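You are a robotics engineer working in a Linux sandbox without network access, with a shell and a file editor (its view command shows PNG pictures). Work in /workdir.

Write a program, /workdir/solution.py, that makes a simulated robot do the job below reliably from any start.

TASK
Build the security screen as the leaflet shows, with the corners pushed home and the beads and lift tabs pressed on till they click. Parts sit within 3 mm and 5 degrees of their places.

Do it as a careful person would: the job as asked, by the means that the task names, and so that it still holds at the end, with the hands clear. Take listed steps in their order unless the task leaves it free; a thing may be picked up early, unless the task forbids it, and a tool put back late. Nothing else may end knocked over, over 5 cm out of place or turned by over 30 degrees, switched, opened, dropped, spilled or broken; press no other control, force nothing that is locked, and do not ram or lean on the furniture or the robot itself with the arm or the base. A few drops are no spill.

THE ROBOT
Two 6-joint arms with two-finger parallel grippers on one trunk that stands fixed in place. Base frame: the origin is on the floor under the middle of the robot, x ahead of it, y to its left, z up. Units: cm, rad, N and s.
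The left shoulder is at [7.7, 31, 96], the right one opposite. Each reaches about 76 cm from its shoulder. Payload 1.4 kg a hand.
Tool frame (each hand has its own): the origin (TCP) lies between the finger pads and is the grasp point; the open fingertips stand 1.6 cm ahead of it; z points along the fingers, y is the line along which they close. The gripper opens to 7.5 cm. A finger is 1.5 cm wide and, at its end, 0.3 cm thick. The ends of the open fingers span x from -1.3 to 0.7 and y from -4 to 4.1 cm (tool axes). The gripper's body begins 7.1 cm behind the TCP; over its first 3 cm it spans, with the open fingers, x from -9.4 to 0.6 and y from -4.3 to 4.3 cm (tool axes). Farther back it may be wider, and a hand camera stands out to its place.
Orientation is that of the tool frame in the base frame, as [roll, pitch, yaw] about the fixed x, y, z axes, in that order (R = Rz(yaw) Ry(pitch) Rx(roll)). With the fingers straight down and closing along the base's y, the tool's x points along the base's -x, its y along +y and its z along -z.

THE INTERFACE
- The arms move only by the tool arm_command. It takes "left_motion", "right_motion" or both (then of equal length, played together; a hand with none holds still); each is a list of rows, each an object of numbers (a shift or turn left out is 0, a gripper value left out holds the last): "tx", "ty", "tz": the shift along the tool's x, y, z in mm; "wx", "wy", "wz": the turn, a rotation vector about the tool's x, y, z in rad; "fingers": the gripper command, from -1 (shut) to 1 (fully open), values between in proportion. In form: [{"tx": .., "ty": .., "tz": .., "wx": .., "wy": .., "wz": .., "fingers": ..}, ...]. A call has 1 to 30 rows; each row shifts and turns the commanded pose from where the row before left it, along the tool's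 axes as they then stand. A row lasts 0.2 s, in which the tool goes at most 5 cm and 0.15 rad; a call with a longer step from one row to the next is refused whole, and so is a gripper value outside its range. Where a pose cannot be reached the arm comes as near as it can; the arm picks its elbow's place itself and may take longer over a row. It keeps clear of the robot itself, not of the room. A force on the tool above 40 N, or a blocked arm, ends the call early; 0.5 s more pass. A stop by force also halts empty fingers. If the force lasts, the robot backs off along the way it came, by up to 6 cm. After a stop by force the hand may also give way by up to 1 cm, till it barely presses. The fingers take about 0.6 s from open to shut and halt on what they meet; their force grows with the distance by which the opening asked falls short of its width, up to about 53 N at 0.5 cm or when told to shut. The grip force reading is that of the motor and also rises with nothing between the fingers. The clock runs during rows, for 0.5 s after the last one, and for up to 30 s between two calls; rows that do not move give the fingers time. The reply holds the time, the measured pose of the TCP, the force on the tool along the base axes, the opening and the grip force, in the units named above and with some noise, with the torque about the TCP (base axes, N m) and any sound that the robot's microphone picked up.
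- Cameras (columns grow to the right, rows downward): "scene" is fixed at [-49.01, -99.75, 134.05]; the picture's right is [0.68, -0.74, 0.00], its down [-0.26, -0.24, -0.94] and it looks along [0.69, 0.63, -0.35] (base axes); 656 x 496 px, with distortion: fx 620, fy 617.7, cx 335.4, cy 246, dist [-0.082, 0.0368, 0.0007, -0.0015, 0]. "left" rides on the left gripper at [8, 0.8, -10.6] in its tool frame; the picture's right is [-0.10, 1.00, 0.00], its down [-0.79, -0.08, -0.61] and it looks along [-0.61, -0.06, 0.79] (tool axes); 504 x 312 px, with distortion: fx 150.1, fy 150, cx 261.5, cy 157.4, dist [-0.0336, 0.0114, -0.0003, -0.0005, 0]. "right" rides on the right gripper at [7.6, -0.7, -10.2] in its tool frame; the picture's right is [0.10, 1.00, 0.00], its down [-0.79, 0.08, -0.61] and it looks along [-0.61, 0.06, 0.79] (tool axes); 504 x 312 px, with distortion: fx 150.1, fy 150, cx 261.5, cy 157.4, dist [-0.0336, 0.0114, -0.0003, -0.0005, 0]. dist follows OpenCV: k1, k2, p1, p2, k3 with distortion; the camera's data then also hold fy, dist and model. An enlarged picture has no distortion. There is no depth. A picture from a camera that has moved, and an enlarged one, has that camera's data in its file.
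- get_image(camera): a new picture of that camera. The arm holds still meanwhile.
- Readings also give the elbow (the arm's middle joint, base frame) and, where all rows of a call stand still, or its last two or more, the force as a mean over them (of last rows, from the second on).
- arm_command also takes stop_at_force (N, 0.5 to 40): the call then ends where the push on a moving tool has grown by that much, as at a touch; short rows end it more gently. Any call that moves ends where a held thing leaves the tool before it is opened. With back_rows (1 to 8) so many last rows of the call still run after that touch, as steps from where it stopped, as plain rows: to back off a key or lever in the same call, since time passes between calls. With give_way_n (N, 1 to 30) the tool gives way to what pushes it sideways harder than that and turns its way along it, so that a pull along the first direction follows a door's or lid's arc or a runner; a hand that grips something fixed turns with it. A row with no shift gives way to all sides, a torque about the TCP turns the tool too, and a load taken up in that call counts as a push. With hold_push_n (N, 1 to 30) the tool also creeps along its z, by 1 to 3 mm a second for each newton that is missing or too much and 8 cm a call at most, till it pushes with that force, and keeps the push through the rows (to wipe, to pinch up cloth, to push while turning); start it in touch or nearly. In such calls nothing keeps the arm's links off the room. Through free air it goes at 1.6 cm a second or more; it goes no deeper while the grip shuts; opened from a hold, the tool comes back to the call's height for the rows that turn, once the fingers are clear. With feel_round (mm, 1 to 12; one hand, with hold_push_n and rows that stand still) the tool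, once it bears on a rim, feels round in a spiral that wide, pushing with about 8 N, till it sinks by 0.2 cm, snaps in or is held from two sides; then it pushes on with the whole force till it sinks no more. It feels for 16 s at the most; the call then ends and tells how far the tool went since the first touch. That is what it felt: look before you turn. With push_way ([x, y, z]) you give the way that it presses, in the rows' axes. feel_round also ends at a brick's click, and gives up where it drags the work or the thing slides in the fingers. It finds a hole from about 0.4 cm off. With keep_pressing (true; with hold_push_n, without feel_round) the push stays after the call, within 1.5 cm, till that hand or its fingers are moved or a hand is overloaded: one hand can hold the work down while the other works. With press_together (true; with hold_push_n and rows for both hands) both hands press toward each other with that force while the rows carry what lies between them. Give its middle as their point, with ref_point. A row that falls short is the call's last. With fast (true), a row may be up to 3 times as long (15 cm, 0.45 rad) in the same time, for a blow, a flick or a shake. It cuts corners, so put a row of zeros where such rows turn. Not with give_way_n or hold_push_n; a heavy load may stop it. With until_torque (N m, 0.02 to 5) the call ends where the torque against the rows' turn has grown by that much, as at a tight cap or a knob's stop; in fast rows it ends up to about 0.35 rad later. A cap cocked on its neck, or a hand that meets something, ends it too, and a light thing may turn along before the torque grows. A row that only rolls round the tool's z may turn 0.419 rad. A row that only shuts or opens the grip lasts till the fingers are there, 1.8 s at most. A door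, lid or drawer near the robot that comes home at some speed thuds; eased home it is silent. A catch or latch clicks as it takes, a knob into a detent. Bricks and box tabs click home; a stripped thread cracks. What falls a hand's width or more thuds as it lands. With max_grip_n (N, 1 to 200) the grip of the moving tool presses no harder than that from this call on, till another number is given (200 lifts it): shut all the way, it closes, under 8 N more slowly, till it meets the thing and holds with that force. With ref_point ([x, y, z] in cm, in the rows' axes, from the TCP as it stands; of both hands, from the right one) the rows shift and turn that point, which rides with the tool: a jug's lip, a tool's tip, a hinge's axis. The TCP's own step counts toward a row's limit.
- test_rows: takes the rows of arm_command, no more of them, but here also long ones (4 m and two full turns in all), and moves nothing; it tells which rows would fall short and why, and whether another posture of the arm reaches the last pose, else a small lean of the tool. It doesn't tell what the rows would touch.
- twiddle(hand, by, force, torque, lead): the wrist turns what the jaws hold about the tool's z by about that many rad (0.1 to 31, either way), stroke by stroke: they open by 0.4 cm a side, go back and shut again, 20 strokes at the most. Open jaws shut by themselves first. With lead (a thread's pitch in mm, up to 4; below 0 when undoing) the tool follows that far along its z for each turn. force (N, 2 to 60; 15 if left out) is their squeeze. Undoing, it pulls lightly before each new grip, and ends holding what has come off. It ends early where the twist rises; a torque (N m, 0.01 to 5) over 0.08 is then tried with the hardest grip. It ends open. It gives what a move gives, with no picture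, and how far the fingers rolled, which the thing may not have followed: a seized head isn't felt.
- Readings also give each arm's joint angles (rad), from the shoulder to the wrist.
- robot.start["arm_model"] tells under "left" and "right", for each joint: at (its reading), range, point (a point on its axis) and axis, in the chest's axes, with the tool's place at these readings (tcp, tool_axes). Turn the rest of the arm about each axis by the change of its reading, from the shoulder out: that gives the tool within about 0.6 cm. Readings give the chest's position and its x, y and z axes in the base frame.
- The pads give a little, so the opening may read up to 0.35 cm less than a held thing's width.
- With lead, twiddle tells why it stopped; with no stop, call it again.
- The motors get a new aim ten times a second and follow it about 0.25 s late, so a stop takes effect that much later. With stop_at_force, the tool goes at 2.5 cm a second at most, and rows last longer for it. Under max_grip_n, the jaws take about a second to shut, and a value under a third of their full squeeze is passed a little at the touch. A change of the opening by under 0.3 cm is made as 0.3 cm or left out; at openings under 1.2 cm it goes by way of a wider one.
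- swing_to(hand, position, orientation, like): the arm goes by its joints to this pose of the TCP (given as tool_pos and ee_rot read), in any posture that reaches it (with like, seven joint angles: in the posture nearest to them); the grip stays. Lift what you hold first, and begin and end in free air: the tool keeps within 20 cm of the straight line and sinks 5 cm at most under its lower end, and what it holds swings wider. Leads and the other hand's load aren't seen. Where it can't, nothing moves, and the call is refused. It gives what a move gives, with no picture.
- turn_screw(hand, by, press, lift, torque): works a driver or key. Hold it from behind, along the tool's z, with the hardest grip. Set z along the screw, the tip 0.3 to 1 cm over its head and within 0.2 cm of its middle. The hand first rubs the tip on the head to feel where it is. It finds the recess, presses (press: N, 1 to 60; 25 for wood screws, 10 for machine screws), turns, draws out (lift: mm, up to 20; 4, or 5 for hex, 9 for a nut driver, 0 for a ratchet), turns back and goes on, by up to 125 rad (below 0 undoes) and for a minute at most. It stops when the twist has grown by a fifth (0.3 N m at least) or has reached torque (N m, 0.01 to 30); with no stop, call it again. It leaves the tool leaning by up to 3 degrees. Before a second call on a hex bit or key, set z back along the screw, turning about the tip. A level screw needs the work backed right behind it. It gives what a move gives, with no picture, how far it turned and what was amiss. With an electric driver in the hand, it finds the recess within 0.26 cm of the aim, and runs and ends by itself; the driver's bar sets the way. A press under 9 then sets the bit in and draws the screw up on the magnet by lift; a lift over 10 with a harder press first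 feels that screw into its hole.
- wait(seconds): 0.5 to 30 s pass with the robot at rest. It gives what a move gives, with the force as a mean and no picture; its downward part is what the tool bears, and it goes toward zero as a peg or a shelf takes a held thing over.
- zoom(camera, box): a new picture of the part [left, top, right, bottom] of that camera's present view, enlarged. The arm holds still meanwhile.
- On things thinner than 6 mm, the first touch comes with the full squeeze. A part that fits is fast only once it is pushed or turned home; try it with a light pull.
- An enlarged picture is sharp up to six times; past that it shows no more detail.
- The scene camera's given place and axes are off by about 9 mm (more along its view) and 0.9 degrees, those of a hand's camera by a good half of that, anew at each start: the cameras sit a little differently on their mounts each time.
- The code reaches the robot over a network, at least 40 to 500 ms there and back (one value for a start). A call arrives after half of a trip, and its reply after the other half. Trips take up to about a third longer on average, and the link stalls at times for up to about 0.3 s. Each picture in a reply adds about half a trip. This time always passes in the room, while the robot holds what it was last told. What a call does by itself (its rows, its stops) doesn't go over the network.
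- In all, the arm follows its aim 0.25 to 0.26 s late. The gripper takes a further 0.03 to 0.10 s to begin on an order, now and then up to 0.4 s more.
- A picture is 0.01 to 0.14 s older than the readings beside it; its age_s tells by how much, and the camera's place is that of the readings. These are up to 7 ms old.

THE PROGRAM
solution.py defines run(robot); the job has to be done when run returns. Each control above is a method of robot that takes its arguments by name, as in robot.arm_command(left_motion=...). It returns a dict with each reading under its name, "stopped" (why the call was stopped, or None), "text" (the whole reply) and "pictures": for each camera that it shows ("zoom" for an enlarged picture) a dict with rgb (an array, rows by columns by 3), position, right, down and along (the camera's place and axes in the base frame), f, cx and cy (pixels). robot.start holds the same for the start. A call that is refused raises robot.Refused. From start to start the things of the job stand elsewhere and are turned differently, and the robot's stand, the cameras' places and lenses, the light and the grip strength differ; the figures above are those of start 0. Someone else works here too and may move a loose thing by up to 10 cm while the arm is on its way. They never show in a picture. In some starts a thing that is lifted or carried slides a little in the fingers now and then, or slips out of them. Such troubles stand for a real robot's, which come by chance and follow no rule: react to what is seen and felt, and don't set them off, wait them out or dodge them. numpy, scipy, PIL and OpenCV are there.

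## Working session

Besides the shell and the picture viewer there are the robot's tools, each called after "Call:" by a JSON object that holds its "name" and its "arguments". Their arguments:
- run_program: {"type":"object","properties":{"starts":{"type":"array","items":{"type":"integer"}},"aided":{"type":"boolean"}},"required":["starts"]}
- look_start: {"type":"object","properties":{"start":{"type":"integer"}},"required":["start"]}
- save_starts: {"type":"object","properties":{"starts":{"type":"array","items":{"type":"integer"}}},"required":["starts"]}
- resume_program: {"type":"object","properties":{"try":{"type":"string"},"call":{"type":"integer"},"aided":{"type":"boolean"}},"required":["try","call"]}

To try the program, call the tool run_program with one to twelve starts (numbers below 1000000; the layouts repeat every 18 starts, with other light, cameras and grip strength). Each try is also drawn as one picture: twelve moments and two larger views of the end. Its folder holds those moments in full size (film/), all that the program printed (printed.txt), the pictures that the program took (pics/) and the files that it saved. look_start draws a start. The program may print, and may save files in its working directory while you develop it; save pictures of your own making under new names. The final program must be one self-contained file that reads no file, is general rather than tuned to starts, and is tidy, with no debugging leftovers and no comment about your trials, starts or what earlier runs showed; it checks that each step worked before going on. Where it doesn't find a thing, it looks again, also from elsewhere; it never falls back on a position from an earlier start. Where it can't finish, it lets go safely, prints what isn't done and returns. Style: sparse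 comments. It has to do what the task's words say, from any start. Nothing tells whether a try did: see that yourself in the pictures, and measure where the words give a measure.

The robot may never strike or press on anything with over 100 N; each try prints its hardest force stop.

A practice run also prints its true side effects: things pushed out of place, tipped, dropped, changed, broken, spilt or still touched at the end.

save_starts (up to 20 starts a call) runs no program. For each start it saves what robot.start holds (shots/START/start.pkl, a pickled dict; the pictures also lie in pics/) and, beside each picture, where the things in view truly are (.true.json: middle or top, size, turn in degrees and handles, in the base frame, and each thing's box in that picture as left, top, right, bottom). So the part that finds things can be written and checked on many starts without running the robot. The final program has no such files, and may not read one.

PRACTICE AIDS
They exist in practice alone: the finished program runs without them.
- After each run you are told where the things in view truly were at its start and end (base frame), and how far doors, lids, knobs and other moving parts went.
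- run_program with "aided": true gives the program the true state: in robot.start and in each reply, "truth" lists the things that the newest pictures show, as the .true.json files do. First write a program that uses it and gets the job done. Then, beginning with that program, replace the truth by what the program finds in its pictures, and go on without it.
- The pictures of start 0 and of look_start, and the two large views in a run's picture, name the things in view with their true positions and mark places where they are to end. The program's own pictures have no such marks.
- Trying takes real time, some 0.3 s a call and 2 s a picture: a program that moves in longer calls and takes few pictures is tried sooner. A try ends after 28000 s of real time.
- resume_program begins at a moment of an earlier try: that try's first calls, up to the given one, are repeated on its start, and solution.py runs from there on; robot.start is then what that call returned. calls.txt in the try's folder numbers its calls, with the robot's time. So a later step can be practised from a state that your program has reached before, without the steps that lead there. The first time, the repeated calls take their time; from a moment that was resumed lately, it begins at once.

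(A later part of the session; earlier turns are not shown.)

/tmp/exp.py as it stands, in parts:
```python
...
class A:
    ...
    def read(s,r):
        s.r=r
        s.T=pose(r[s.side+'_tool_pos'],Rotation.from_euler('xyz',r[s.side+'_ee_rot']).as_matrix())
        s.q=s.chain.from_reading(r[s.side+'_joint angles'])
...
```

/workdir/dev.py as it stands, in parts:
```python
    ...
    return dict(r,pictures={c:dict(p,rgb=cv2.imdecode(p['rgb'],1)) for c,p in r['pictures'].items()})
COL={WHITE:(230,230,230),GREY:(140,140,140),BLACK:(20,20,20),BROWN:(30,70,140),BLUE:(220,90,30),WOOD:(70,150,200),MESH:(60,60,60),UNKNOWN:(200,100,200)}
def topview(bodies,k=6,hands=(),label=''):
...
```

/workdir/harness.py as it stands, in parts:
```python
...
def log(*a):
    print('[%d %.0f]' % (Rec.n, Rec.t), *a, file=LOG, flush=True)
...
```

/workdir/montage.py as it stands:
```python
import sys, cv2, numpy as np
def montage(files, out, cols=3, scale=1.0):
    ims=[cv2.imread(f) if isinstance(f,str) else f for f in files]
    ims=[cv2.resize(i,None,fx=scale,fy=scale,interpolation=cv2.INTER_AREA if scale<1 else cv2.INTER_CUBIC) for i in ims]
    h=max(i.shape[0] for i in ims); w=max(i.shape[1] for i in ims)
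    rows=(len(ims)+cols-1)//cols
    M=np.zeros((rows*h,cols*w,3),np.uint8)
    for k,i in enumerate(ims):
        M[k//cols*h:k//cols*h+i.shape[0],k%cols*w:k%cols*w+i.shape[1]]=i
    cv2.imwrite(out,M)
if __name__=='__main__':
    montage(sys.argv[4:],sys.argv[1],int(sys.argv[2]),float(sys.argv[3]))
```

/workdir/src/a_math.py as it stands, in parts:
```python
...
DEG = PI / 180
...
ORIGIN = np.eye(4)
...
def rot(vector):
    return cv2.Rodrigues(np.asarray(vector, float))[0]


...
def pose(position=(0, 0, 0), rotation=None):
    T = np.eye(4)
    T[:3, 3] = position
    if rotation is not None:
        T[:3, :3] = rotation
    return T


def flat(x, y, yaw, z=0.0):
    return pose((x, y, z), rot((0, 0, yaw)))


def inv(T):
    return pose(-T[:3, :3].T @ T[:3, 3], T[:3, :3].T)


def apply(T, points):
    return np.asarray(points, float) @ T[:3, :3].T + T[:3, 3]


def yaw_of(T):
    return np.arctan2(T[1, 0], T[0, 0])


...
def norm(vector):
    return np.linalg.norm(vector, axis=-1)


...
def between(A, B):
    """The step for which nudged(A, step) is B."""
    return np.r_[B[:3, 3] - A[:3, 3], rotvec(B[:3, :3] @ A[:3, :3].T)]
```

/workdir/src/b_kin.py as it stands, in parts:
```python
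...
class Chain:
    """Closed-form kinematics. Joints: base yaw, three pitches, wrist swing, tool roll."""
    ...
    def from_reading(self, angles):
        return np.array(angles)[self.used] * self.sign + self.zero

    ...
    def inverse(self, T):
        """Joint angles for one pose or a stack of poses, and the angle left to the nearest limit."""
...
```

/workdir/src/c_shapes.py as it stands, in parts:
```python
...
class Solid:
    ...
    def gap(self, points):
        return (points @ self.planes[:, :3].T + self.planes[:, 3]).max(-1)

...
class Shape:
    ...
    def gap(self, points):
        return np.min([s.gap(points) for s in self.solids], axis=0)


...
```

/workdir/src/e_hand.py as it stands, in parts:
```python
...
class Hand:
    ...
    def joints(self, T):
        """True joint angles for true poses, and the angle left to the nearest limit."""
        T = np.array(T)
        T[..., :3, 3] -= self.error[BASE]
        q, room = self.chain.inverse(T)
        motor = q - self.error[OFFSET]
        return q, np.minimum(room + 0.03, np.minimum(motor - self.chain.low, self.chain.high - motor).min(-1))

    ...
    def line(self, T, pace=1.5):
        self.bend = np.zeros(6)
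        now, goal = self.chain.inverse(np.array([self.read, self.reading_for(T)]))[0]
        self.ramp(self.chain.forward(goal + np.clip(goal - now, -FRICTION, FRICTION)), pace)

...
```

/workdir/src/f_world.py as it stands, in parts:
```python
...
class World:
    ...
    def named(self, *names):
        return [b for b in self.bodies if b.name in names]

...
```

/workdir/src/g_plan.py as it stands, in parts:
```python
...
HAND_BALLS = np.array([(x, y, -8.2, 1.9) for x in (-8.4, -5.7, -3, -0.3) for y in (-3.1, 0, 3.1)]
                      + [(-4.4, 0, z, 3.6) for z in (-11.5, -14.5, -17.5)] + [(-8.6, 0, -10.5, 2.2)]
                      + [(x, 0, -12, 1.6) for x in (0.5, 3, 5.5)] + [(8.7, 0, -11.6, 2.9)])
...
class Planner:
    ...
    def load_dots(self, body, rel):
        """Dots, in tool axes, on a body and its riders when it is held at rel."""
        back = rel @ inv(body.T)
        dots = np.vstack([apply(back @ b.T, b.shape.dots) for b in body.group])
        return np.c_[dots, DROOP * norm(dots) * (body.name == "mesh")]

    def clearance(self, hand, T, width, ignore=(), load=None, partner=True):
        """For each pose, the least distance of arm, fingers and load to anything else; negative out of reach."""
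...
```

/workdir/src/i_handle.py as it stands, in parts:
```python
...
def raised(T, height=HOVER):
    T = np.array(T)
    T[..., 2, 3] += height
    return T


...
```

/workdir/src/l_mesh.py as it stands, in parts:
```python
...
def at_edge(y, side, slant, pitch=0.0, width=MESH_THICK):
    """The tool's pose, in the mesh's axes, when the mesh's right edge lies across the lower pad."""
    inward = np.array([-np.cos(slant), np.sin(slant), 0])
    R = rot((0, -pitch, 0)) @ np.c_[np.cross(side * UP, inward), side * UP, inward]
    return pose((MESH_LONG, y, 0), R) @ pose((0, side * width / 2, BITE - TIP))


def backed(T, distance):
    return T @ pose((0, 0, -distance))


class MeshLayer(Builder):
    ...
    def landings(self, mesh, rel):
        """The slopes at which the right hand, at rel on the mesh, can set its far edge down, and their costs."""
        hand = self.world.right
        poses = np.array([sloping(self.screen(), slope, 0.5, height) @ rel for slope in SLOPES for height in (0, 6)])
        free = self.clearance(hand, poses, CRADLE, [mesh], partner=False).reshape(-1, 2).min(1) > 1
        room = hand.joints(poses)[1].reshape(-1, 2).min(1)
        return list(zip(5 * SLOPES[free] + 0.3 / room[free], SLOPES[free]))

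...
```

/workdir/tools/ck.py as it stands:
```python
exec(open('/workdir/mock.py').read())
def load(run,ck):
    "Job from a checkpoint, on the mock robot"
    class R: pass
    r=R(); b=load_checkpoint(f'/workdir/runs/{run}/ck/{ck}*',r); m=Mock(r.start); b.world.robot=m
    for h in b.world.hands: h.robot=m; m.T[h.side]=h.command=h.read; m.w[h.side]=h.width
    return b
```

View /workdir/v/a.png

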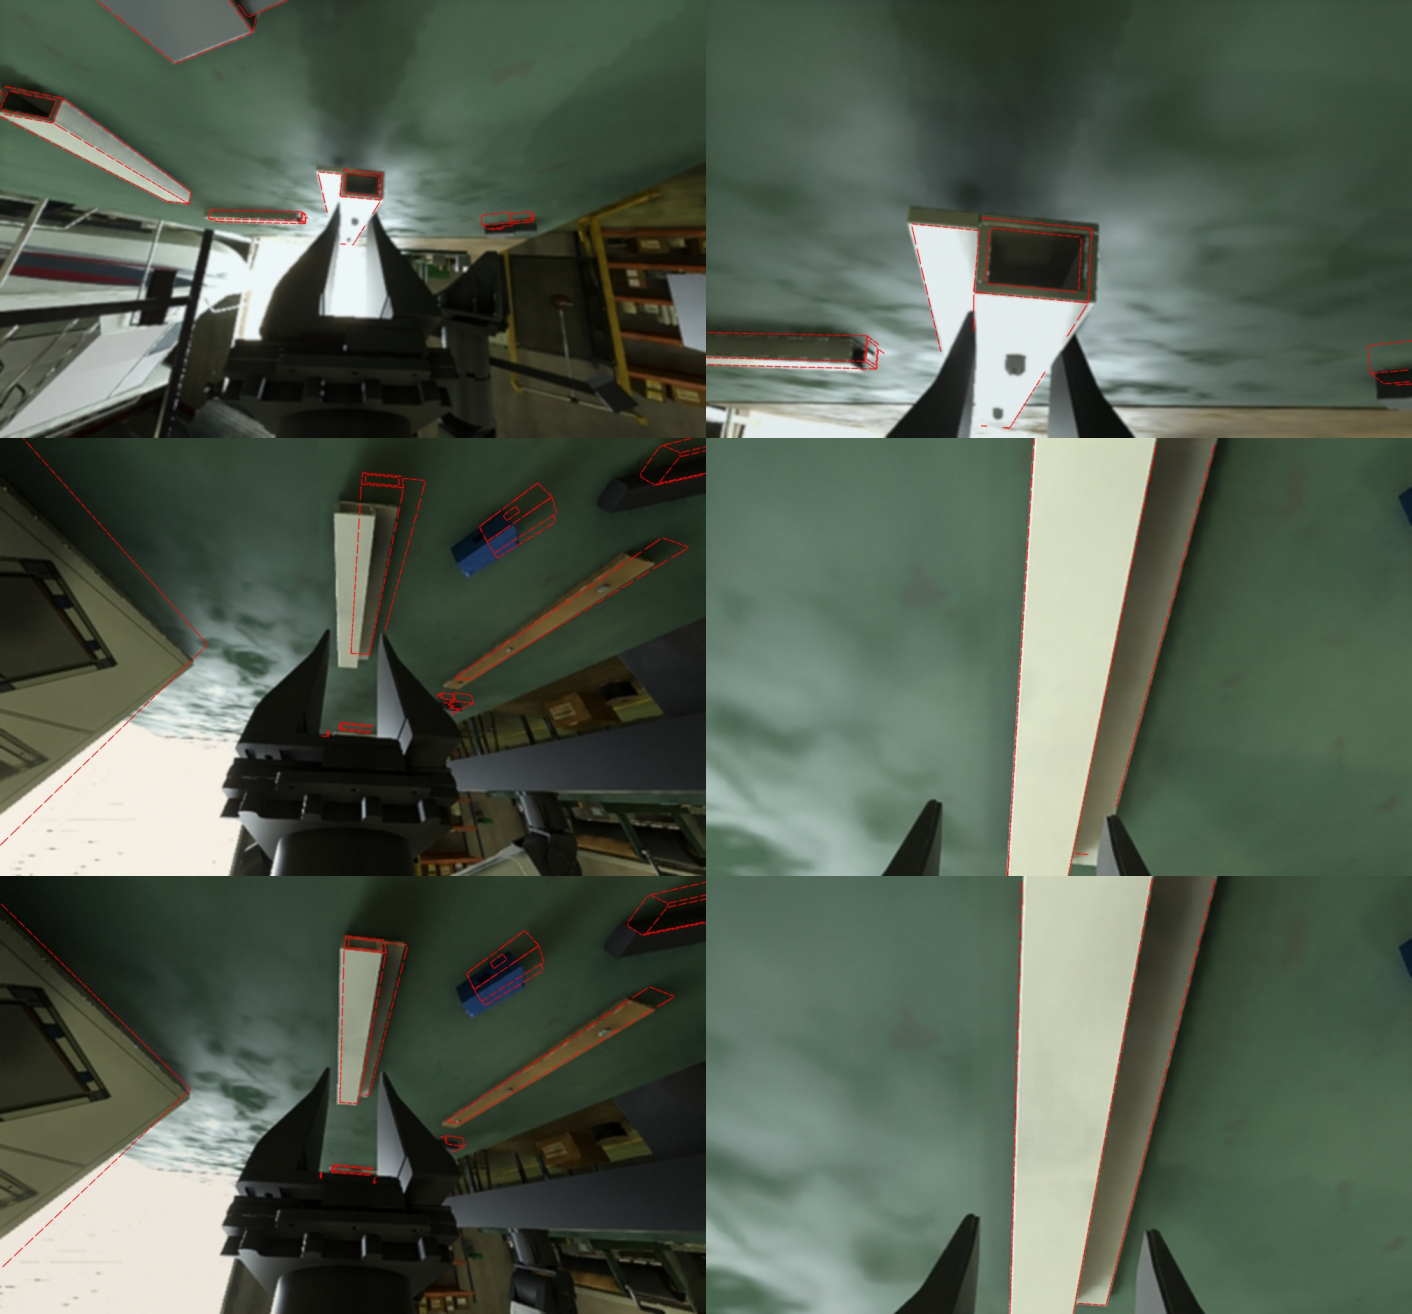

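```bash
cd /workdir && cat >> dev.py <<'E'
def each(run):
    f=open(glob.glob(f'/workdir/runs/{run}*/rec.pkl')[0],'rb'); n=-1
    while True:
        try: r=pickle.load(f)
        except Exception: return
        n+=1; yield (n,*r)
E
cat > /tmp/a.py <<'E'
exec(open('/workdir/dev.py').read())
for n,name,k,r in each('025_start40'):
    if n in (358,359,360,371,372,373,374,375,376,377,378,379):
        print(n,name,len(k.get('right_motion',[])),r.get('time_s'),r.get('right_tool_pos'),r.get('right_ee_rot'),r.get('right_joint angles'),[(p['position'],p.get('age_s')) for p in r['pictures'].values()][:1])
    if n==359: print(r['text'][:600], r.keys())
    if n>380: break
E
python3 /tmp/a.py
```

```text
358 arm_command 25 478.1 [51.92, 1.09, 80.55] [-3.121, 0.412, -1.471] [0.555, 1.269, 0.0, 0.506, 1.157, 1.213, -1.073] []
359 zoom 0 None None None None [(array([ 53.41, -10.27,  87.27]), 0.018)]
0.98 times; it has an f, cx and cy of its own dict_keys(['stopped', 'text', '0.98 times; it has an f, cx and cy of its own', 'truth', 'pictures'])
360 zoom 0 None None None None [(array([ 53.52, -10.16,  87.09]), 0.043)]
371 arm_command 25 505.3 [51.22, 0.91, 79.84] [3.14, 0.41, -1.45] [0.557, 1.257, 0.0, 0.555, 1.15, 1.201, -1.101] []
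372 zoom 0 None None None None [(array([ 53.16, -10.54,  86.09]), 0.017)]
373 zoom 0 None None None None [(array([ 53.25, -10.48,  86.24]), 0.042)]
374 arm_command 2 508.3 [51.41, 1.66, 78.82] [-3.14, 0.414, -1.448] [0.565, 1.316, 0.0, 0.478, 1.161, 1.201, -1.091] []
375 arm_command 3 509.8 [51.02, 1.71, 76.48] [3.131, 0.407, -1.445] [0.571, 1.326, 0.0, 0.548, 1.093, 1.201, -1.096] []
376 arm_command 1 510.9 [51.31, 1.56, 76.93] [-3.142, 0.41, -1.443] [0.565, 1.316, 0.0, 0.552, 1.093, 1.201, -1.1] []
377 arm_command 1 512.1 [51.27, 1.59, 76.57] [3.138, 0.415, -1.445] [0.564, 1.314, 0.0, 0.569, 1.075, 1.196, -1.098] []
378 arm_command 1 513.1 [51.13, 1.6, 76.63] [3.14, 0.408, -1.442] [0.569, 1.306, 0.0, 0.583, 1.072, 1.203, -1.098] []
379 arm_command 1 514.3 [51.44, 1.76, 77.06] [-3.134, 0.419, -1.438] [0.565, 1.314, 0.0, 0.553, 1.084, 1.196, -1.1] []
```

```bash
cd /workdir && cat > /tmp/a.py <<'E'
exec(open('/workdir/dev.py').read())
for s in (38,39,40,41,42,44):
    out=[]; cur=None; tot=0
    for n,name,k,r in each('025_start%d'%s):
        if name!='zoom':
            if 'left_tool_pos' not in r: continue
            T={c:pose(r[c+'_tool_pos'],Rotation.from_euler('xyz',r[c+'_ee_rot']).as_matrix()) for c in ('left','right')}
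            if n==0: M={c:apply(inv(T[c]),r['pictures'][c]['position']) for c in T}
            cur=None; last=r; rows=sum(len(k.get(c+'_motion',[])) for c in T)
        else:
            c=k['camera']; d=norm(apply(T[c],M[c])-r['pictures']['zoom']['position'])
            if cur is None: cur=[n,c[0],rows,round(norm(T[c][:2,3]-(6,30 if c=='left' else -30))),[]]; out.append(cur)
            cur[-1].append(round(float(d),2))
    m=np.array([max(o[-1]) for o in out])
    print(s,len(out),np.percentile(m,[50,90,97]),[o for o in out if max(o[-1])>0.07][:9])
E
python3 /tmp/a.py
```

```text
38 192 [0.12 0.17 0.21] [[24, 'l', 8, 36, [0.12, 0.11, 0.11, 0.11, 0.11]], [30, 'l', 5, 47, [0.08]], [32, 'l', 6, 41, [0.09, 0.09, 0.09]], [36, 'l', 14, 39, [0.14, 0.14]], [55, 'r', 5, 47, [0.09]], [61, 'r', 14, 39, [0.1]], [73, 'l', 11, 34, [0.04, 0.11]], [82, 'l', 10, 38, [0.08, 0.1]], [92, 'l', 5, 39, [0.06, 0.08]]]
39 151 [0.11 0.18 0.23] [[29, 'l', 8, 35, [0.08]], [31, 'l', 5, 47, [0.09]], [33, 'l', 5, 41, [0.12, 0.14]], [36, 'l', 14, 39, [0.14, 0.14]], [41, 'l', 9, 39, [0.11, 0.11]], [47, 'r', 9, 24, [0.06, 0.09, 0.09]], [51, 'r', 8, 35, [0.1]], [53, 'r', 5, 47, [0.13]], [59, 'r', 14, 39, [0.08]]]
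40 261 [0.1  0.15 0.21] [[33, 'l', 4, 42, [0.17, 0.11, 0.11]], [37, 'l', 14, 39, [0.09]], [41, 'l', 9, 39, [0.11]], [43, 'l', 8, 29, [0.08]], [46, 'r', 9, 24, [0.08, 0.03, 0.03]], [55, 'r', 6, 41, [0.08, 0.08]], [60, 'r', 10, 46, [0.08]], [64, 'r', 8, 28, [0.11, 0.11]], [72, 'l', 26, 22, [0.08, 0.08]]]
41 171 [0.16 0.22 0.24] [[30, 'l', 8, 35, [0.11]], [32, 'l', 5, 47, [0.13]], [34, 'l', 6, 41, [0.19, 0.15, 0.15]], [38, 'l', 14, 39, [0.14, 0.17]], [43, 'l', 9, 39, [0.2, 0.17]], [62, 'r', 14, 39, [0.11]], [64, 'r', 15, 46, [0.07, 0.08]], [74, 'l', 7, 26, [0.17, 0.17]], [82, 'l', 1, 26, [0.17]]]
42 266 [0.12 0.22 0.25] [[25, 'l', 8, 35, [0.08]], [32, 'l', 14, 39, [0.21, 0.21]], [39, 'l', 9, 38, [0.13]], [44, 'r', 9, 24, [0.07, 0.08, 0.07, 0.07, 0.07]], [50, 'r', 8, 36, [0.08, 0.09]], [53, 'r', 5, 48, [0.19, 0.17]], [58, 'r', 14, 39, [0.04, 0.09, 0.09]], [66, 'r', 8, 29, [0.15]], [69, 'r', 13, 47, [0.1, 0.1]]]
44 117 [0.09 0.14 0.16] [[33, 'l', 14, 39, [0.12]], [38, 'l', 9, 39, [0.09, 0.1]], [52, 'r', 4, 41, [0.09, 0.08, 0.08]], [56, 'r', 14, 39, [0.17, 0.17, 0.17, 0.17, 0.17]], [64, 'r', 9, 39, [0.11]], [66, 'r', 8, 29, [0.08]], [73, 'l', 14, 35, [0.09, 0.09]], [93, 'l', 18, 44, [0.1, 0.09]], [103, 'l', 1, 44, [0.12]]]
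```

```bash
cd /workdir && cat > /tmp/a.py <<'E'
exec(open('/workdir/dev.py').read())
def G(p):
    u,_,v=np.linalg.svd(np.c_[p['right'],p['down'],p['along']]); return pose(p['position'],u@v)
for s in (38,39,40,41,42,44):
    out=[]; cur=None; rel={'left':[],'right':[]}
    for n,name,k,r in each('025_start%d'%s):
        if name!='zoom':
            if 'left_tool_pos' not in r: continue
            T={c:pose(r[c+'_tool_pos'],Rotation.from_euler('xyz',r[c+'_ee_rot']).as_matrix()) for c in ('left','right')}
            cur=None; last=r; rows=sum(len(k.get(c+'_motion',[])) for c in T)
        else:
            c=k['camera']; g=G(r['pictures']['zoom'])
            if cur is None or cur[1]!=c[0]: cur=[n,c[0],rows,round(norm(T[c][:2,3]-(6,30 if c=='left' else -30))),[0]]; out.append(cur); rel[c].append(between(ORIGIN,inv(T[c])@g))
            else: cur[-1].append(round(float(norm(between(g,prev)[:3])),2))
            prev=g
    m=np.array([max(o[-1]) for o in out if len(o[-1])>1])
    print(s,len(m),np.percentile(m,[50,90,97]),[o for o in out if max(o[-1])>0.07][:7],np.std(rel['left'],axis=0)*[1,1,1,57,57,57])
E
python3 /tmp/a.py
```

```text
38 105 [0.01 0.04 0.1 ] [[73, 'l', 11, 34, [0, 0.1]], [379, 'l', 4, 34, [0, 0.12]], [596, 'l', 23, 30, [0, 0.02, 0.1, 0.01, 0.01]], [615, 'r', 21, 50, [0, 0.21, 0.1]], [883, 'l', 3, 36, [0, 0.09]]] [0.06 0.08 0.02 0.09 0.07 0.06]
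39 62 [0.01 0.05 0.15] [[47, 'r', 9, 24, [0, 0.13, 0.0]], [81, 'l', 18, 37, [0, 0.14]], [293, 'l', 15, 48, [0, 0.2]], [407, 'l', 4, 46, [0, 0.18]]] [0.06 0.07 0.03 0.08 0.06 0.06]
40 162 [0.   0.02 0.11] [[33, 'l', 4, 42, [0, 0.08, 0.0]], [214, 'l', 16, 30, [0, 0.11]], [359, 'r', 25, 55, [0, 0.24]], [372, 'r', 25, 55, [0, 0.18]], [386, 'r', 1, 55, [0, 1.3]], [984, 'r', 7, 54, [0, 0.18, 0.01]], [1016, 'l', 4, 23, [0, 0.11]]] [0.07 0.06 0.03 0.1  0.09 0.05]
41 92 [0.   0.02 0.04] [[238, 'l', 5, 54, [0, 0.13]], [541, 'l', 4, 45, [0, 0.09]]] [0.07 0.1  0.03 0.09 0.1  0.07]
42 169 [0.   0.02 0.09] [[58, 'r', 14, 39, [0, 0.09, 0.0]], [108, 'r', 12, 64, [0, 0.27]], [336, 'l', 4, 35, [0, 0.11]], [440, 'l', 17, 59, [0, 0.32]], [509, 'l', 4, 46, [0, 0.09]], [639, 'r', 23, 46, [0, 0.09, 0.01]]] [0.07 0.1  0.03 0.1  0.09 0.07]
44 50 [0.02 0.05 0.08] [[118, 'l', 10, 49, [0, 0.25]], [324, 'l', 4, 51, [0, 0.1]]] [0.06 0.05 0.02 0.06 0.07 0.04]
```

```bash
cd /workdir && cat > /tmp/a.py <<'E'
exec(open('/workdir/dev.py').read())
def G(p):
    u,_,v=np.linalg.svd(np.c_[p['right'],p['down'],p['along']]); return pose(p['position'],u@v)
np.set_printoptions(precision=3)
for s in (41,):
    rows_=[]
    for n,name,k,r in each('025_start%d'%s):
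        if name!='zoom':
            if 'left_tool_pos' not in r: continue
            T=pose(r['left_tool_pos'],Rotation.from_euler('xyz',r['left_ee_rot']).as_matrix()); rows=len(k.get('left_motion',[])); first=True
            if n==0: print(n,between(ORIGIN,inv(T)@G(r['pictures']['left']))*[1,1,1,57,57,57])
        elif k['camera']=='left' and first:
            first=False; p=r['pictures']['zoom']
            if 180<n<300 or n<40: print(n,rows,between(ORIGIN,inv(T)@G(p))*[1,1,1,57,57,57],T[:3,3],round(yaw_of(T)/DEG))
print(p['right'])
E
python3 /tmp/a.py
```

```text
0 [  8.093   0.817 -10.556 -28.3   -31.3    91.262]
2 1 [  8.085   0.841 -10.556 -28.309 -31.298  91.188] [30.72 29.97 98.3 ] 180
5 1 [  8.093   0.827 -10.556 -28.288 -31.332  91.3  ] [30.73 30.   98.3 ] 180
7 1 [  8.093   0.827 -10.556 -28.288 -31.333  91.303] [30.73 29.99 98.3 ] 180
18 9 [  8.052   0.808 -10.56  -28.276 -31.357  91.241] [30.03 30.03 96.11] -180
30 8 [  8.009   0.878 -10.575 -28.32  -31.27   91.236] [37.87 45.22 95.93] -130
32 5 [  8.065   0.789 -10.683 -28.177 -31.264  91.242] [51.96 40.26 99.9 ] -149
34 6 [  8.076   0.638 -10.611 -28.14  -31.227  91.399] [47.41 30.1  97.  ] -178
38 14 [  8.04    0.683 -10.557 -28.374 -31.134  91.248] [44.98 31.81 96.17] 95
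190 1 [  8.005   0.905 -10.551 -28.234 -31.211  91.247] [33.15 60.97 76.06] -128
193 6 [  7.953   0.912 -10.564 -28.157 -31.209  91.359] [32.35 58.14 79.3 ] -90
199 4 [  7.917   0.937 -10.608 -28.218 -31.134  91.238] [31.95 58.45 79.73] -89
202 1 [  7.924   0.901 -10.575 -28.258 -31.149  91.273] [32.14 58.66 79.74] -89
211 1 [  7.908   0.893 -10.576 -28.231 -31.151  91.251] [31.94 58.73 76.1 ] -89
215 3 [  7.91    0.937 -10.576 -28.145 -31.088  91.327] [32.18 58.36 76.09] -89
217 2 [  7.946   0.889 -10.593 -28.195 -31.058  91.265] [32.21 58.01 76.08] -90
219 2 [  7.935   0.893 -10.566 -28.195 -31.038  91.301] [32.09 57.61 76.08] -90
221 2 [  7.921   0.943 -10.574 -28.128 -31.188  91.288] [32.21 57.42 76.06] -90
223 2 [  7.935   0.906 -10.562 -28.267 -31.209  91.334] [32.15 57.19 76.06] -89
225 2 [  7.957   0.897 -10.555 -28.246 -31.164  91.291] [32.15 56.91 76.07] -89
227 3 [  7.958   0.906 -10.548 -28.264 -31.154  91.335] [32.14 56.31 76.06] -89
229 3 [  7.937   0.895 -10.544 -28.28  -31.199  91.268] [32.27 55.67 76.04] -89
231 3 [  7.931   0.885 -10.589 -28.256 -31.074  91.285] [32.27 55.09 76.03] -90
235 4 [  8.001   0.876 -10.568 -28.184 -31.137  91.392] [32.17 55.19 79.59] -89
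238 5 [  8.024   0.938 -10.562 -28.159 -31.142  91.299] [49.31 61.46 80.02] -119
248 1 [  8.015   0.885 -10.568 -28.235 -31.187  91.29 ] [49.53 61.46 76.35] -120
251 15 [  7.919   0.869 -10.559 -28.288 -31.088  91.341] [32.37 24.88 79.44] -89
258 4 [  7.965   0.877 -10.553 -28.096 -31.179  91.244] [32.76 24.77 79.57] -89
261 24 [  7.96    0.656 -10.591 -28.276 -31.179  91.281] [32.32 24.64 79.18] 90
270 1 [  7.996   0.657 -10.591 -28.366 -31.269  91.207] [32.17 24.53 75.76] 89
274 2 [  7.945   0.649 -10.571 -28.391 -31.216  91.298] [32.23 24.9  75.75] 90
276 2 [  7.934   0.636 -10.594 -28.351 -31.239  91.39 ] [32.05 25.25 75.74] 90
278 1 [  7.984   0.712 -10.602 -28.378 -31.12   91.193] [32.02 25.34 75.74] 90
280 2 [  7.945   0.658 -10.563 -28.256 -31.247  91.186] [32.21 25.66 75.78] 90
282 2 [  8.025   0.662 -10.638 -28.186 -31.335  91.353] [32.28 25.95 75.75] 90
284 3 [  7.937   0.669 -10.571 -28.337 -31.29   91.287] [32.43 26.63 75.78] 90
286 3 [  7.985   0.642 -10.622 -28.337 -31.2    91.278] [32.53 27.27 75.79] 91
288 3 [  7.976   0.687 -10.575 -28.328 -31.24   91.262] [32.38 27.81 75.77] 91
292 4 [  7.976   0.66  -10.595 -28.429 -31.208  91.21 ] [32.38 27.93 79.43] 91
295 25 [  8.024   0.787 -10.522 -28.343 -31.247  91.268] [56.07 46.23 80.23] -148
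[-0.241  0.97   0.018]
```

```bash
cd /workdir && cat > /tmp/a.py <<'E'
exec(open('/workdir/dev.py').read())
import re
for s in (38,39,40,41,42,44):
    E=[]
    for l in open(f'runs/025_start{s}/log.txt'):
        if ' settle ' in l:
            v=[float(x) for x in re.findall(r'-?\d+\.\d*',l.split('settle')[1])]
            if norm(np.array(v[6:]))<3: E.append(norm(np.array(v[:3])))
    print(s,len(E),np.percentile(E,[50,75,90,97,100]))
# joint-level data: commanded change vs achieved change, per call
D={}
for s in (38,39,40,41,42,44):
    for n,name,k,r in each('025_start%d'%s):
        if n==0:
            ch={c:Chain(r['arm_model'][c],np.array(r['chest position'])) for c in ('left','right')}
            cmd={c:pose(r[c+'_tool_pos'],Rotation.from_euler('xyz',r[c+'_ee_rot']).as_matrix()) for c in ch}
        if name=='arm_command':
            c='left' if 'left_motion' in k else 'right'; Q=[]
            for row in k[c+'_motion']:
                cmd[c]=cmd[c]@pose(np.array([row['tx'],row['ty'],row['tz']])/10,rot([row['wx'],row['wy'],row['wz']])); Q.append(ch[c].inverse(cmd[c])[0])
            T=pose(r[c+'_tool_pos'],Rotation.from_euler('xyz',r[c+'_ee_rot']).as_matrix())
            if r['stopped']: cmd[c]=T
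            D.setdefault((s,c),[]).append((n,np.array(Q),ch[c].from_reading(r[c+'_joint angles']),ch[c].inverse(T)[0],T[2,3],r[c+'_width']))
pickle.dump(D,open('/tmp/jd.pkl','wb'))
d=D[(40,'right')]
for a,b in zip(d,d[1:]):
    if 370<b[0]<380: print(b[0],len(b[1]),'dcmd',(b[1][-1]-a[1][-1])/DEG,'dq',(b[3]-a[3])/DEG,'lag',(b[1][-1]-b[3])/DEG)
E
python3 /tmp/a.py
```

```text
38 55 [0.11 0.15 0.19 0.21 0.24]
39 43 [0.1  0.14 0.19 0.22 0.24]
40 82 [0.1  0.15 0.2  0.22 0.42]
41 52 [0.1  0.16 0.18 0.23 0.3 ]
42 70 [0.1  0.16 0.21 0.35 1.1 ]
44 27 [0.09 0.16 0.19 0.21 0.24]
371 25 dcmd [ 68.47  82.   -74.31  -1.92 -19.08 -64.47] dq [ 68.3   81.32 -72.77  -3.35 -18.84 -63.95] lag [ 0.05  0.59 -1.43  1.13  0.   -0.2 ]
374 2 dcmd [ 0.58  3.36 -3.82  0.08 -0.23  0.67] dq [ 0.52  3.31 -4.26  0.51 -0.05  0.54] lag [ 0.11  0.64 -0.98  0.69 -0.19 -0.06]
375 3 dcmd [ 0.05 -0.04  4.74 -4.45  0.01 -0.3 ] dq [ 0.29  0.84  3.55 -3.57  0.06 -0.19] lag [-0.13 -0.23  0.22 -0.19 -0.23 -0.17]
376 1 dcmd [-0.37 -1.06  0.83 -0.71 -0.09 -0.19] dq [-0.27 -0.68  0.38 -0.2   0.04 -0.18] lag [-0.22 -0.61  0.66 -0.7  -0.37 -0.18]
377 1 dcmd [ 0.14 -0.06  0.58 -0.58 -0.16  0.29] dq [-0.05  0.11  0.63 -0.73 -0.33  0.05] lag [-0.02 -0.78  0.61 -0.55 -0.2   0.05]
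378 1 dcmd [ 0.16 -0.11 -0.13  0.44  0.47 -0.01] dq [ 0.21 -0.54  0.91 -0.3   0.42  0.01] lag [-0.08 -0.35 -0.43  0.19 -0.14  0.03]
379 1 dcmd [-0.27  0.79 -1.06  0.53 -0.44  0.02] dq [-0.15  0.19 -1.25  0.4  -0.39 -0.1 ] lag [-0.2   0.25 -0.24  0.32 -0.19  0.15]
```

```bash
cd /workdir && cat plot.py | head -30; cat > /tmp/a.py <<'E'
exec(open('/workdir/dev.py').read())
D=pickle.load(open('/tmp/jd.pkl','rb'))
im=np.full((3*280,6*280,3),255,np.uint8)
for row,s in enumerate((38,40,42)):
    d=D[(s,'left')]
    for j in range(6):
        o=np.array([j*280+140,row*280+140])
        cv2.line(im,tuple((o-[135,0]).tolist()),tuple((o+[135,0]).tolist()),(200,200,200)); cv2.line(im,tuple((o-[0,135]).tolist()),tuple((o+[0,135]).tolist()),(200,200,200))
        cv2.line(im,tuple((o+[-130,130]).tolist()),tuple((o+[130,-130]).tolist()),(200,230,200))
        for t in (-1,-.5,.5,1): cv2.circle(im,(int(o[0]+100*t),int(o[1])),2,(0,160,0),-1)
        for a,b in zip(d,d[1:]):
            drive=(b[1][-1]-a[3])/DEG; dq=(b[3]-a[3])/DEG
            if len(b[1])<=2 and abs(drive).max()<1.35:
                still=abs(b[1][-1]-a[1][-1]).max()<1e-6
                cv2.circle(im,(int(o[0]+100*drive[j]),int(o[1]-100*dq[j])),1,(0,0,255) if still else (0,0,0) if b[4]>76.8 else (255,120,0),-1)
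cv2.imwrite('v/a.png',im)
E
python3 /tmp/a.py
```

```text
import cv2,numpy as np
def plot(series,w=520,h=300,label='',xlim=None,ylim=None,lines=True):
    im=np.full((h,w,3),255,np.uint8); X=np.concatenate([s[0] for s in series]);Y=np.concatenate([s[1] for s in series])
    x0,x1=xlim or (X.min(),X.max());y0,y1=ylim or (Y.min(),Y.max())
    f=lambda x,y:np.c_[30+(np.array(x)-x0)/(x1-x0+1e-9)*(w-40),h-20-(np.array(y)-y0)/(y1-y0+1e-9)*(h-30)].astype(np.int32)
    cv2.polylines(im,[f([x0,x1],[0,0]),f([0,0],[y0,y1])],False,(200,200,200))
    for s,c in zip(series,[(200,0,0),(0,0,220),(0,150,0),(0,150,200),(150,0,150),(0,0,0),(150,150,0),(120,120,120),(60,90,160)]):
        p=f(*s[:2]); c=s[2] if len(s)>2 else c
        if lines: cv2.polylines(im,[p],False,c,1,cv2.LINE_AA)
        for q in p.tolist(): cv2.circle(im,tuple(q),1,c,-1)
    cv2.putText(im,f'{label} x[{x0:.2f},{x1:.2f}] y[{y0:.2f},{y1:.2f}]',(5,h-5),0,0.45,(0,0,0)); return im
```

View /workdir/v/a.png

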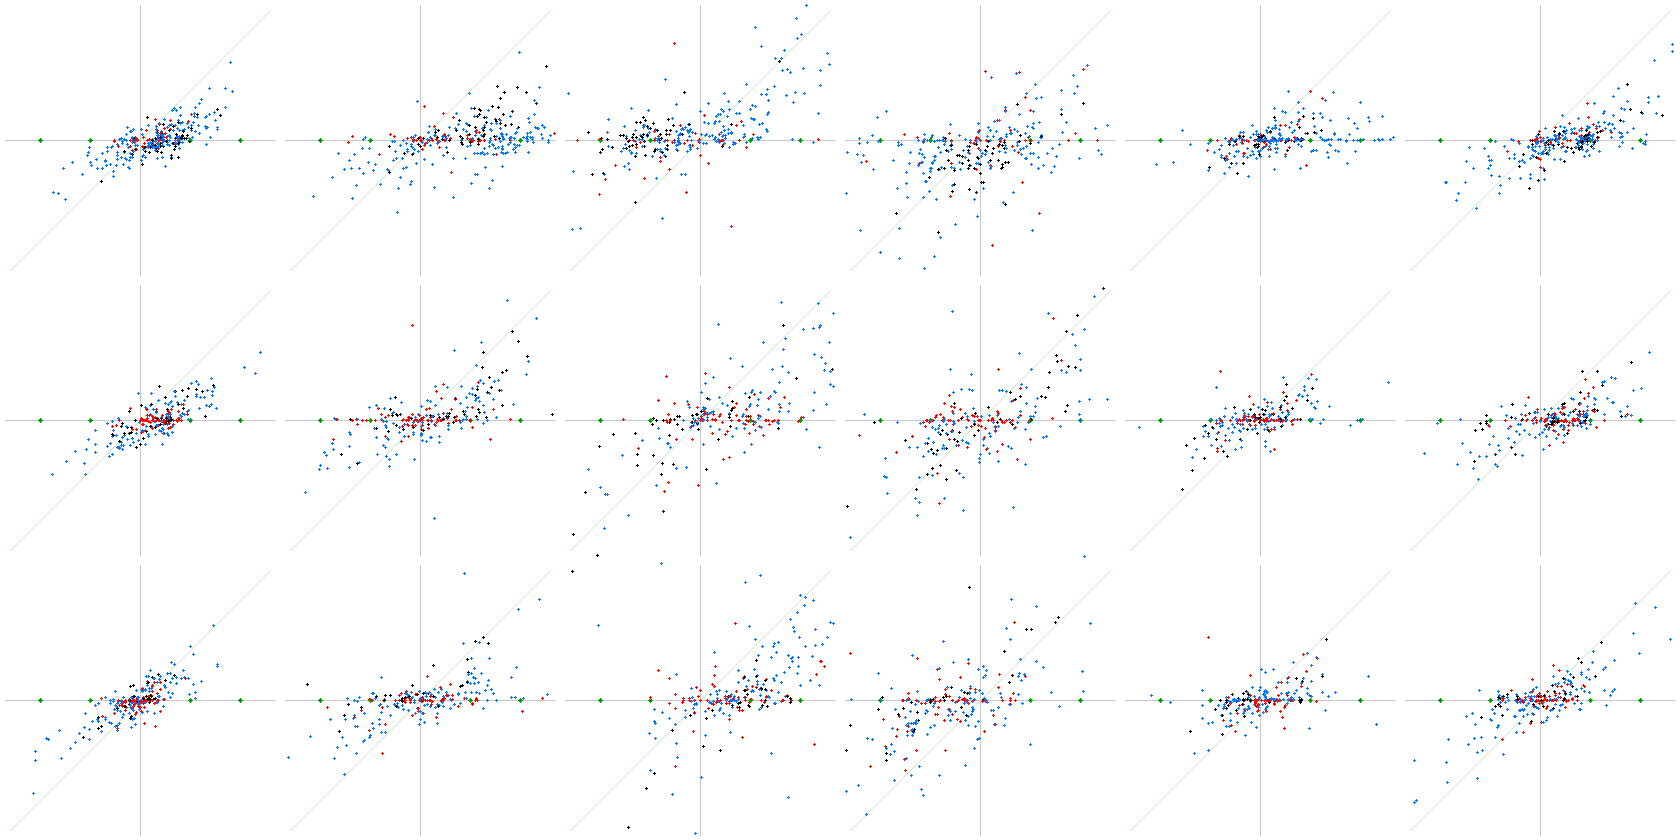

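```bash
cd /workdir && cat > /tmp/a.py <<'E'
exec(open('/workdir/tools/ck.py').read())
b=load('025_start39','0102'); w=b.world; h=w.left
goal=flat(61.2,10.6,-152*DEG,74); T=raised(goal@inv(h.held.rel))
load_=b.load_dots(h.held,h.held.rel)
print(h.joints(T)[1],b.clearance(h,[h.T,T],2,load=load_),b.clearance(h,[T],2), h.joints(T)[0], w.named('leaflet')[0].T[:2,3])
ims=[topview(w.bodies,hands=w.hands)]
b=load('025_start41','0671_f'); w=b.world; hand=w.right; mesh=w.named('mesh')[0]
print(mesh.T)
for hold in itertools.product((-6.8, -4, -1), (-1, 1), np.arange(0, 81, 8) * DEG):
    rel, T = at_edge(*hold), mesh.T @ at_edge(*hold)
    poses = [backed(T, 5), T, raised(T, 6.5)]
    c=b.clearance(hand, poses, 3.0, [mesh], partner=False)
    if c.max()>0: print(np.array(hold)*[1,1,57.3],(mesh.shape.gap(apply(rel, HAND_BALLS[:, :3])) - HAND_BALLS[:, 3]).min().round(1),c,[round(s/DEG) for _,s in b.landings(mesh,rel)])
ims.append(topview(w.bodies,hands=w.hands))
cv2.imwrite('v/a.png',np.hstack(ims))
E
python3 /tmp/a.py
```

```text
Traceback (most recent call last):
  File "/tmp/a.py", line 5, in <module>
    print(h.joints(T)[1],b.clearance(h,[h.T,T],2,load=load_),b.clearance(h,[T],2), h.joints(T)[0], w.named('leaflet')[0].T[:2,3])
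                                                                                                   ~~~~~~~~~~~~~~~~~~^^^
IndexError: list index out of range
```

```bash
cd /workdir && grep -H "identify \['leaflet" runs/025_*/log.txt | cut -c5-120; sed -i "s/, w.named('leaflet')\[0\].T\[:2,3\]//" /tmp/a.py; python3 /tmp/a.py
```

```text
/025_start38/log.txt:[32 26]    identify ['leaflet'] [65. 18.] -> []
/025_start38/log.txt:[39 36]    identify ['leaflet'] [66.  5.] -> []
/025_start38/log.txt:[42 40]    identify ['leaflet'] [65.  5.] -> []
/025_start38/log.txt:[57 61]    identify ['leaflet'] [ 65. -13.] -> []
/025_start38/log.txt:[63 70]    identify ['leaflet'] [65. -5.] -> [<leaflet [75.4 -3.8]>]
/025_start39/log.txt:[33 31]    identify ['leaflet'] [70.  0.] -> []
/025_start39/log.txt:[39 39]    identify ['leaflet'] [69. 10.] -> []
/025_start39/log.txt:[41 42]    identify ['leaflet'] [68. 11.] -> []
/025_start39/log.txt:[55 62]    identify ['leaflet'] [69. -2.] -> []
/025_start39/log.txt:[61 71]    identify ['leaflet'] [69.  0.] -> []
/025_start39/log.txt:[63 74]    identify ['leaflet'] [70. -1.] -> []
/025_start40/log.txt:[33 41]    identify ['leaflet'] [58. -4.] -> []
/025_start40/log.txt:[39 51]    identify ['leaflet'] [68.  6.] -> []
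/025_start40/log.txt:[41 55]    identify ['leaflet'] [57. -4.] -> []
/025_start40/log.txt:[43 58]    identify ['leaflet'] [55. 15.] -> []
/025_start40/log.txt:[55 79]    identify ['leaflet'] [69. -6.] -> []
/025_start40/log.txt:[60 89]    identify ['leaflet'] [69. -7.] -> []
/025_start40/log.txt:[62 93]    identify ['leaflet'] [70. -8.] -> [<leaflet [79.6 -5.4]>]
/025_start41/log.txt:[30 35]    identify ['leaflet'] [69. 15.] -> [<leaflet [79.5 16.2]>]
/025_start42/log.txt:[29 31]    identify ['leaflet'] [58. 14.] -> []
/025_start42/log.txt:[35 41]    identify ['leaflet'] [60.  0.] -> []
/025_start42/log.txt:[39 46]    identify ['leaflet'] [60. -4.] -> []
/025_start42/log.txt:[41 49]    identify ['leaflet'] [59. 13.] -> []
/025_start42/log.txt:[50 64]    identify ['leaflet'] [ 70. -13.] -> []
/025_start42/log.txt:[53 68]    identify ['leaflet'] [ 71. -13.] -> [<leaflet [ 81.1 -13.6]>]
/025_start44/log.txt:[28 20]    identify ['leaflet'] [72.  5.] -> [<leaflet [82.5  2.7]>]
0.4171652609846795 [ 3.82 -3.48] [0.75] [-0.45  1.17  0.76  0.91 -0.39 -0.88]
[[ -0.97  -0.     0.23  39.2 ]
 [ -0.23  -0.02  -0.97 -30.07]
 [  0.01  -1.     0.02  82.93]
 [  0.     0.     0.     1.  ]]
[-6.8 -1.   8. ] 4.8 [-9.   -9.    0.31] [21, 24, 27, 30, 33, 36, 39, 42]
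[-6.8 -1.  16. ] 4.1 [-2.4  -9.    1.48] [24, 27, 30, 33, 36, 39, 42]
[-6.8 -1.  24. ] 3.8 [-0.6  -1.96  0.99] [24, 27, 30, 33, 36, 39, 42]
[-6.8 -1.  32. ] 3.1 [-1.12 -0.03  0.26] [33, 36, 39, 42]
[-6.8 -1.  40. ] 3.7 [-1.3   1.76  0.18] [36, 39]
[-6.8 -1.  48. ] 3.0 [-1.45  1.1   0.74] [39]
[-6.8 -1.  56. ] 3.0 [-0.61  0.81  1.79] []
[-6.8 -1.  64. ] 3.5 [0.91 1.12 3.18] []
[-6.8  -1.   72.01] 3.9 [2.82 1.95 4.  ] []
[-6.8  -1.   80.01] 4.1 [4.   3.19 4.  ] []
[-6.8  1.  32. ] 4.7 [-1.98 -9.    0.73] [33, 36, 39, 42]
[-4. -1. 24.] 2.7 [-2.69 -9.    1.53] [24, 27, 30, 33, 36, 39, 42]
[-4. -1. 32.] 2.6 [-0.21 -2.83  1.11] [24, 27, 30, 33, 36, 39]
[-4. -1. 40.] 2.0 [-0.65 -0.87  0.41] [30, 33, 36, 39]
[-4. -1. 48.] 1.4 [-0.84  1.07  0.32] [30, 33, 36, 39]
[-4. -1. 56.] 1.7 [-0.93  1.81  0.84] [36]
[-4. -1. 64.] 1.2 [-0.08  1.57  1.85] []
[-4.   -1.   72.01] 1.1 [1.45 1.9  3.2 ] []
[-4.   -1.   80.01] 1.3 [3.37 2.74 4.  ] []
[-1. -1. 32.] 1.5 [-3.15 -9.    0.67] [24, 27, 30, 33, 36, 39]
[-1. -1. 40.] 0.3 [-0.63 -9.    1.6 ] [27, 30, 33, 36, 39]
[-1. -1. 48.] 0.2 [ 0.22 -1.93  0.89] [27, 30, 33, 36]
[-1. -1. 56.] -0.1 [-0.1  -0.03  0.74] [30, 33]
[-1. -1. 64.] -1.1 [-0.11  1.78  1.19] []
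[-1.   -1.   72.01] -1.1 [0.78 2.69 2.13] []
[-1.   -1.   80.01] -1.2 [2.33 3.06 3.44] []Traceback (most recent call last):
  File "/tmp/a.py", line 14, in <module>
    ims.append(topview(w.bodies,hands=w.hands))
               ~~~~~~~^^^^^^^^^^^^^^^^^^^^^^^^
  File "<string>", line 30, in topview
KeyError: 8
```

```bash
cd /workdir && sed -i 's/MESH:(60,60,60),/MESH:(60,60,60),PAPER:(150,190,200),/' dev.py && python3 montage.py v/a.png 3 1.0 runs/025_start39/ov/00{33,39,41,55,61,63}_id.jpg runs/025_start42/ov/00{35,50,53}_id.jpg runs/025_start40/ov/00{33,39,60}_id.jpg
```

```text
(no output)
```

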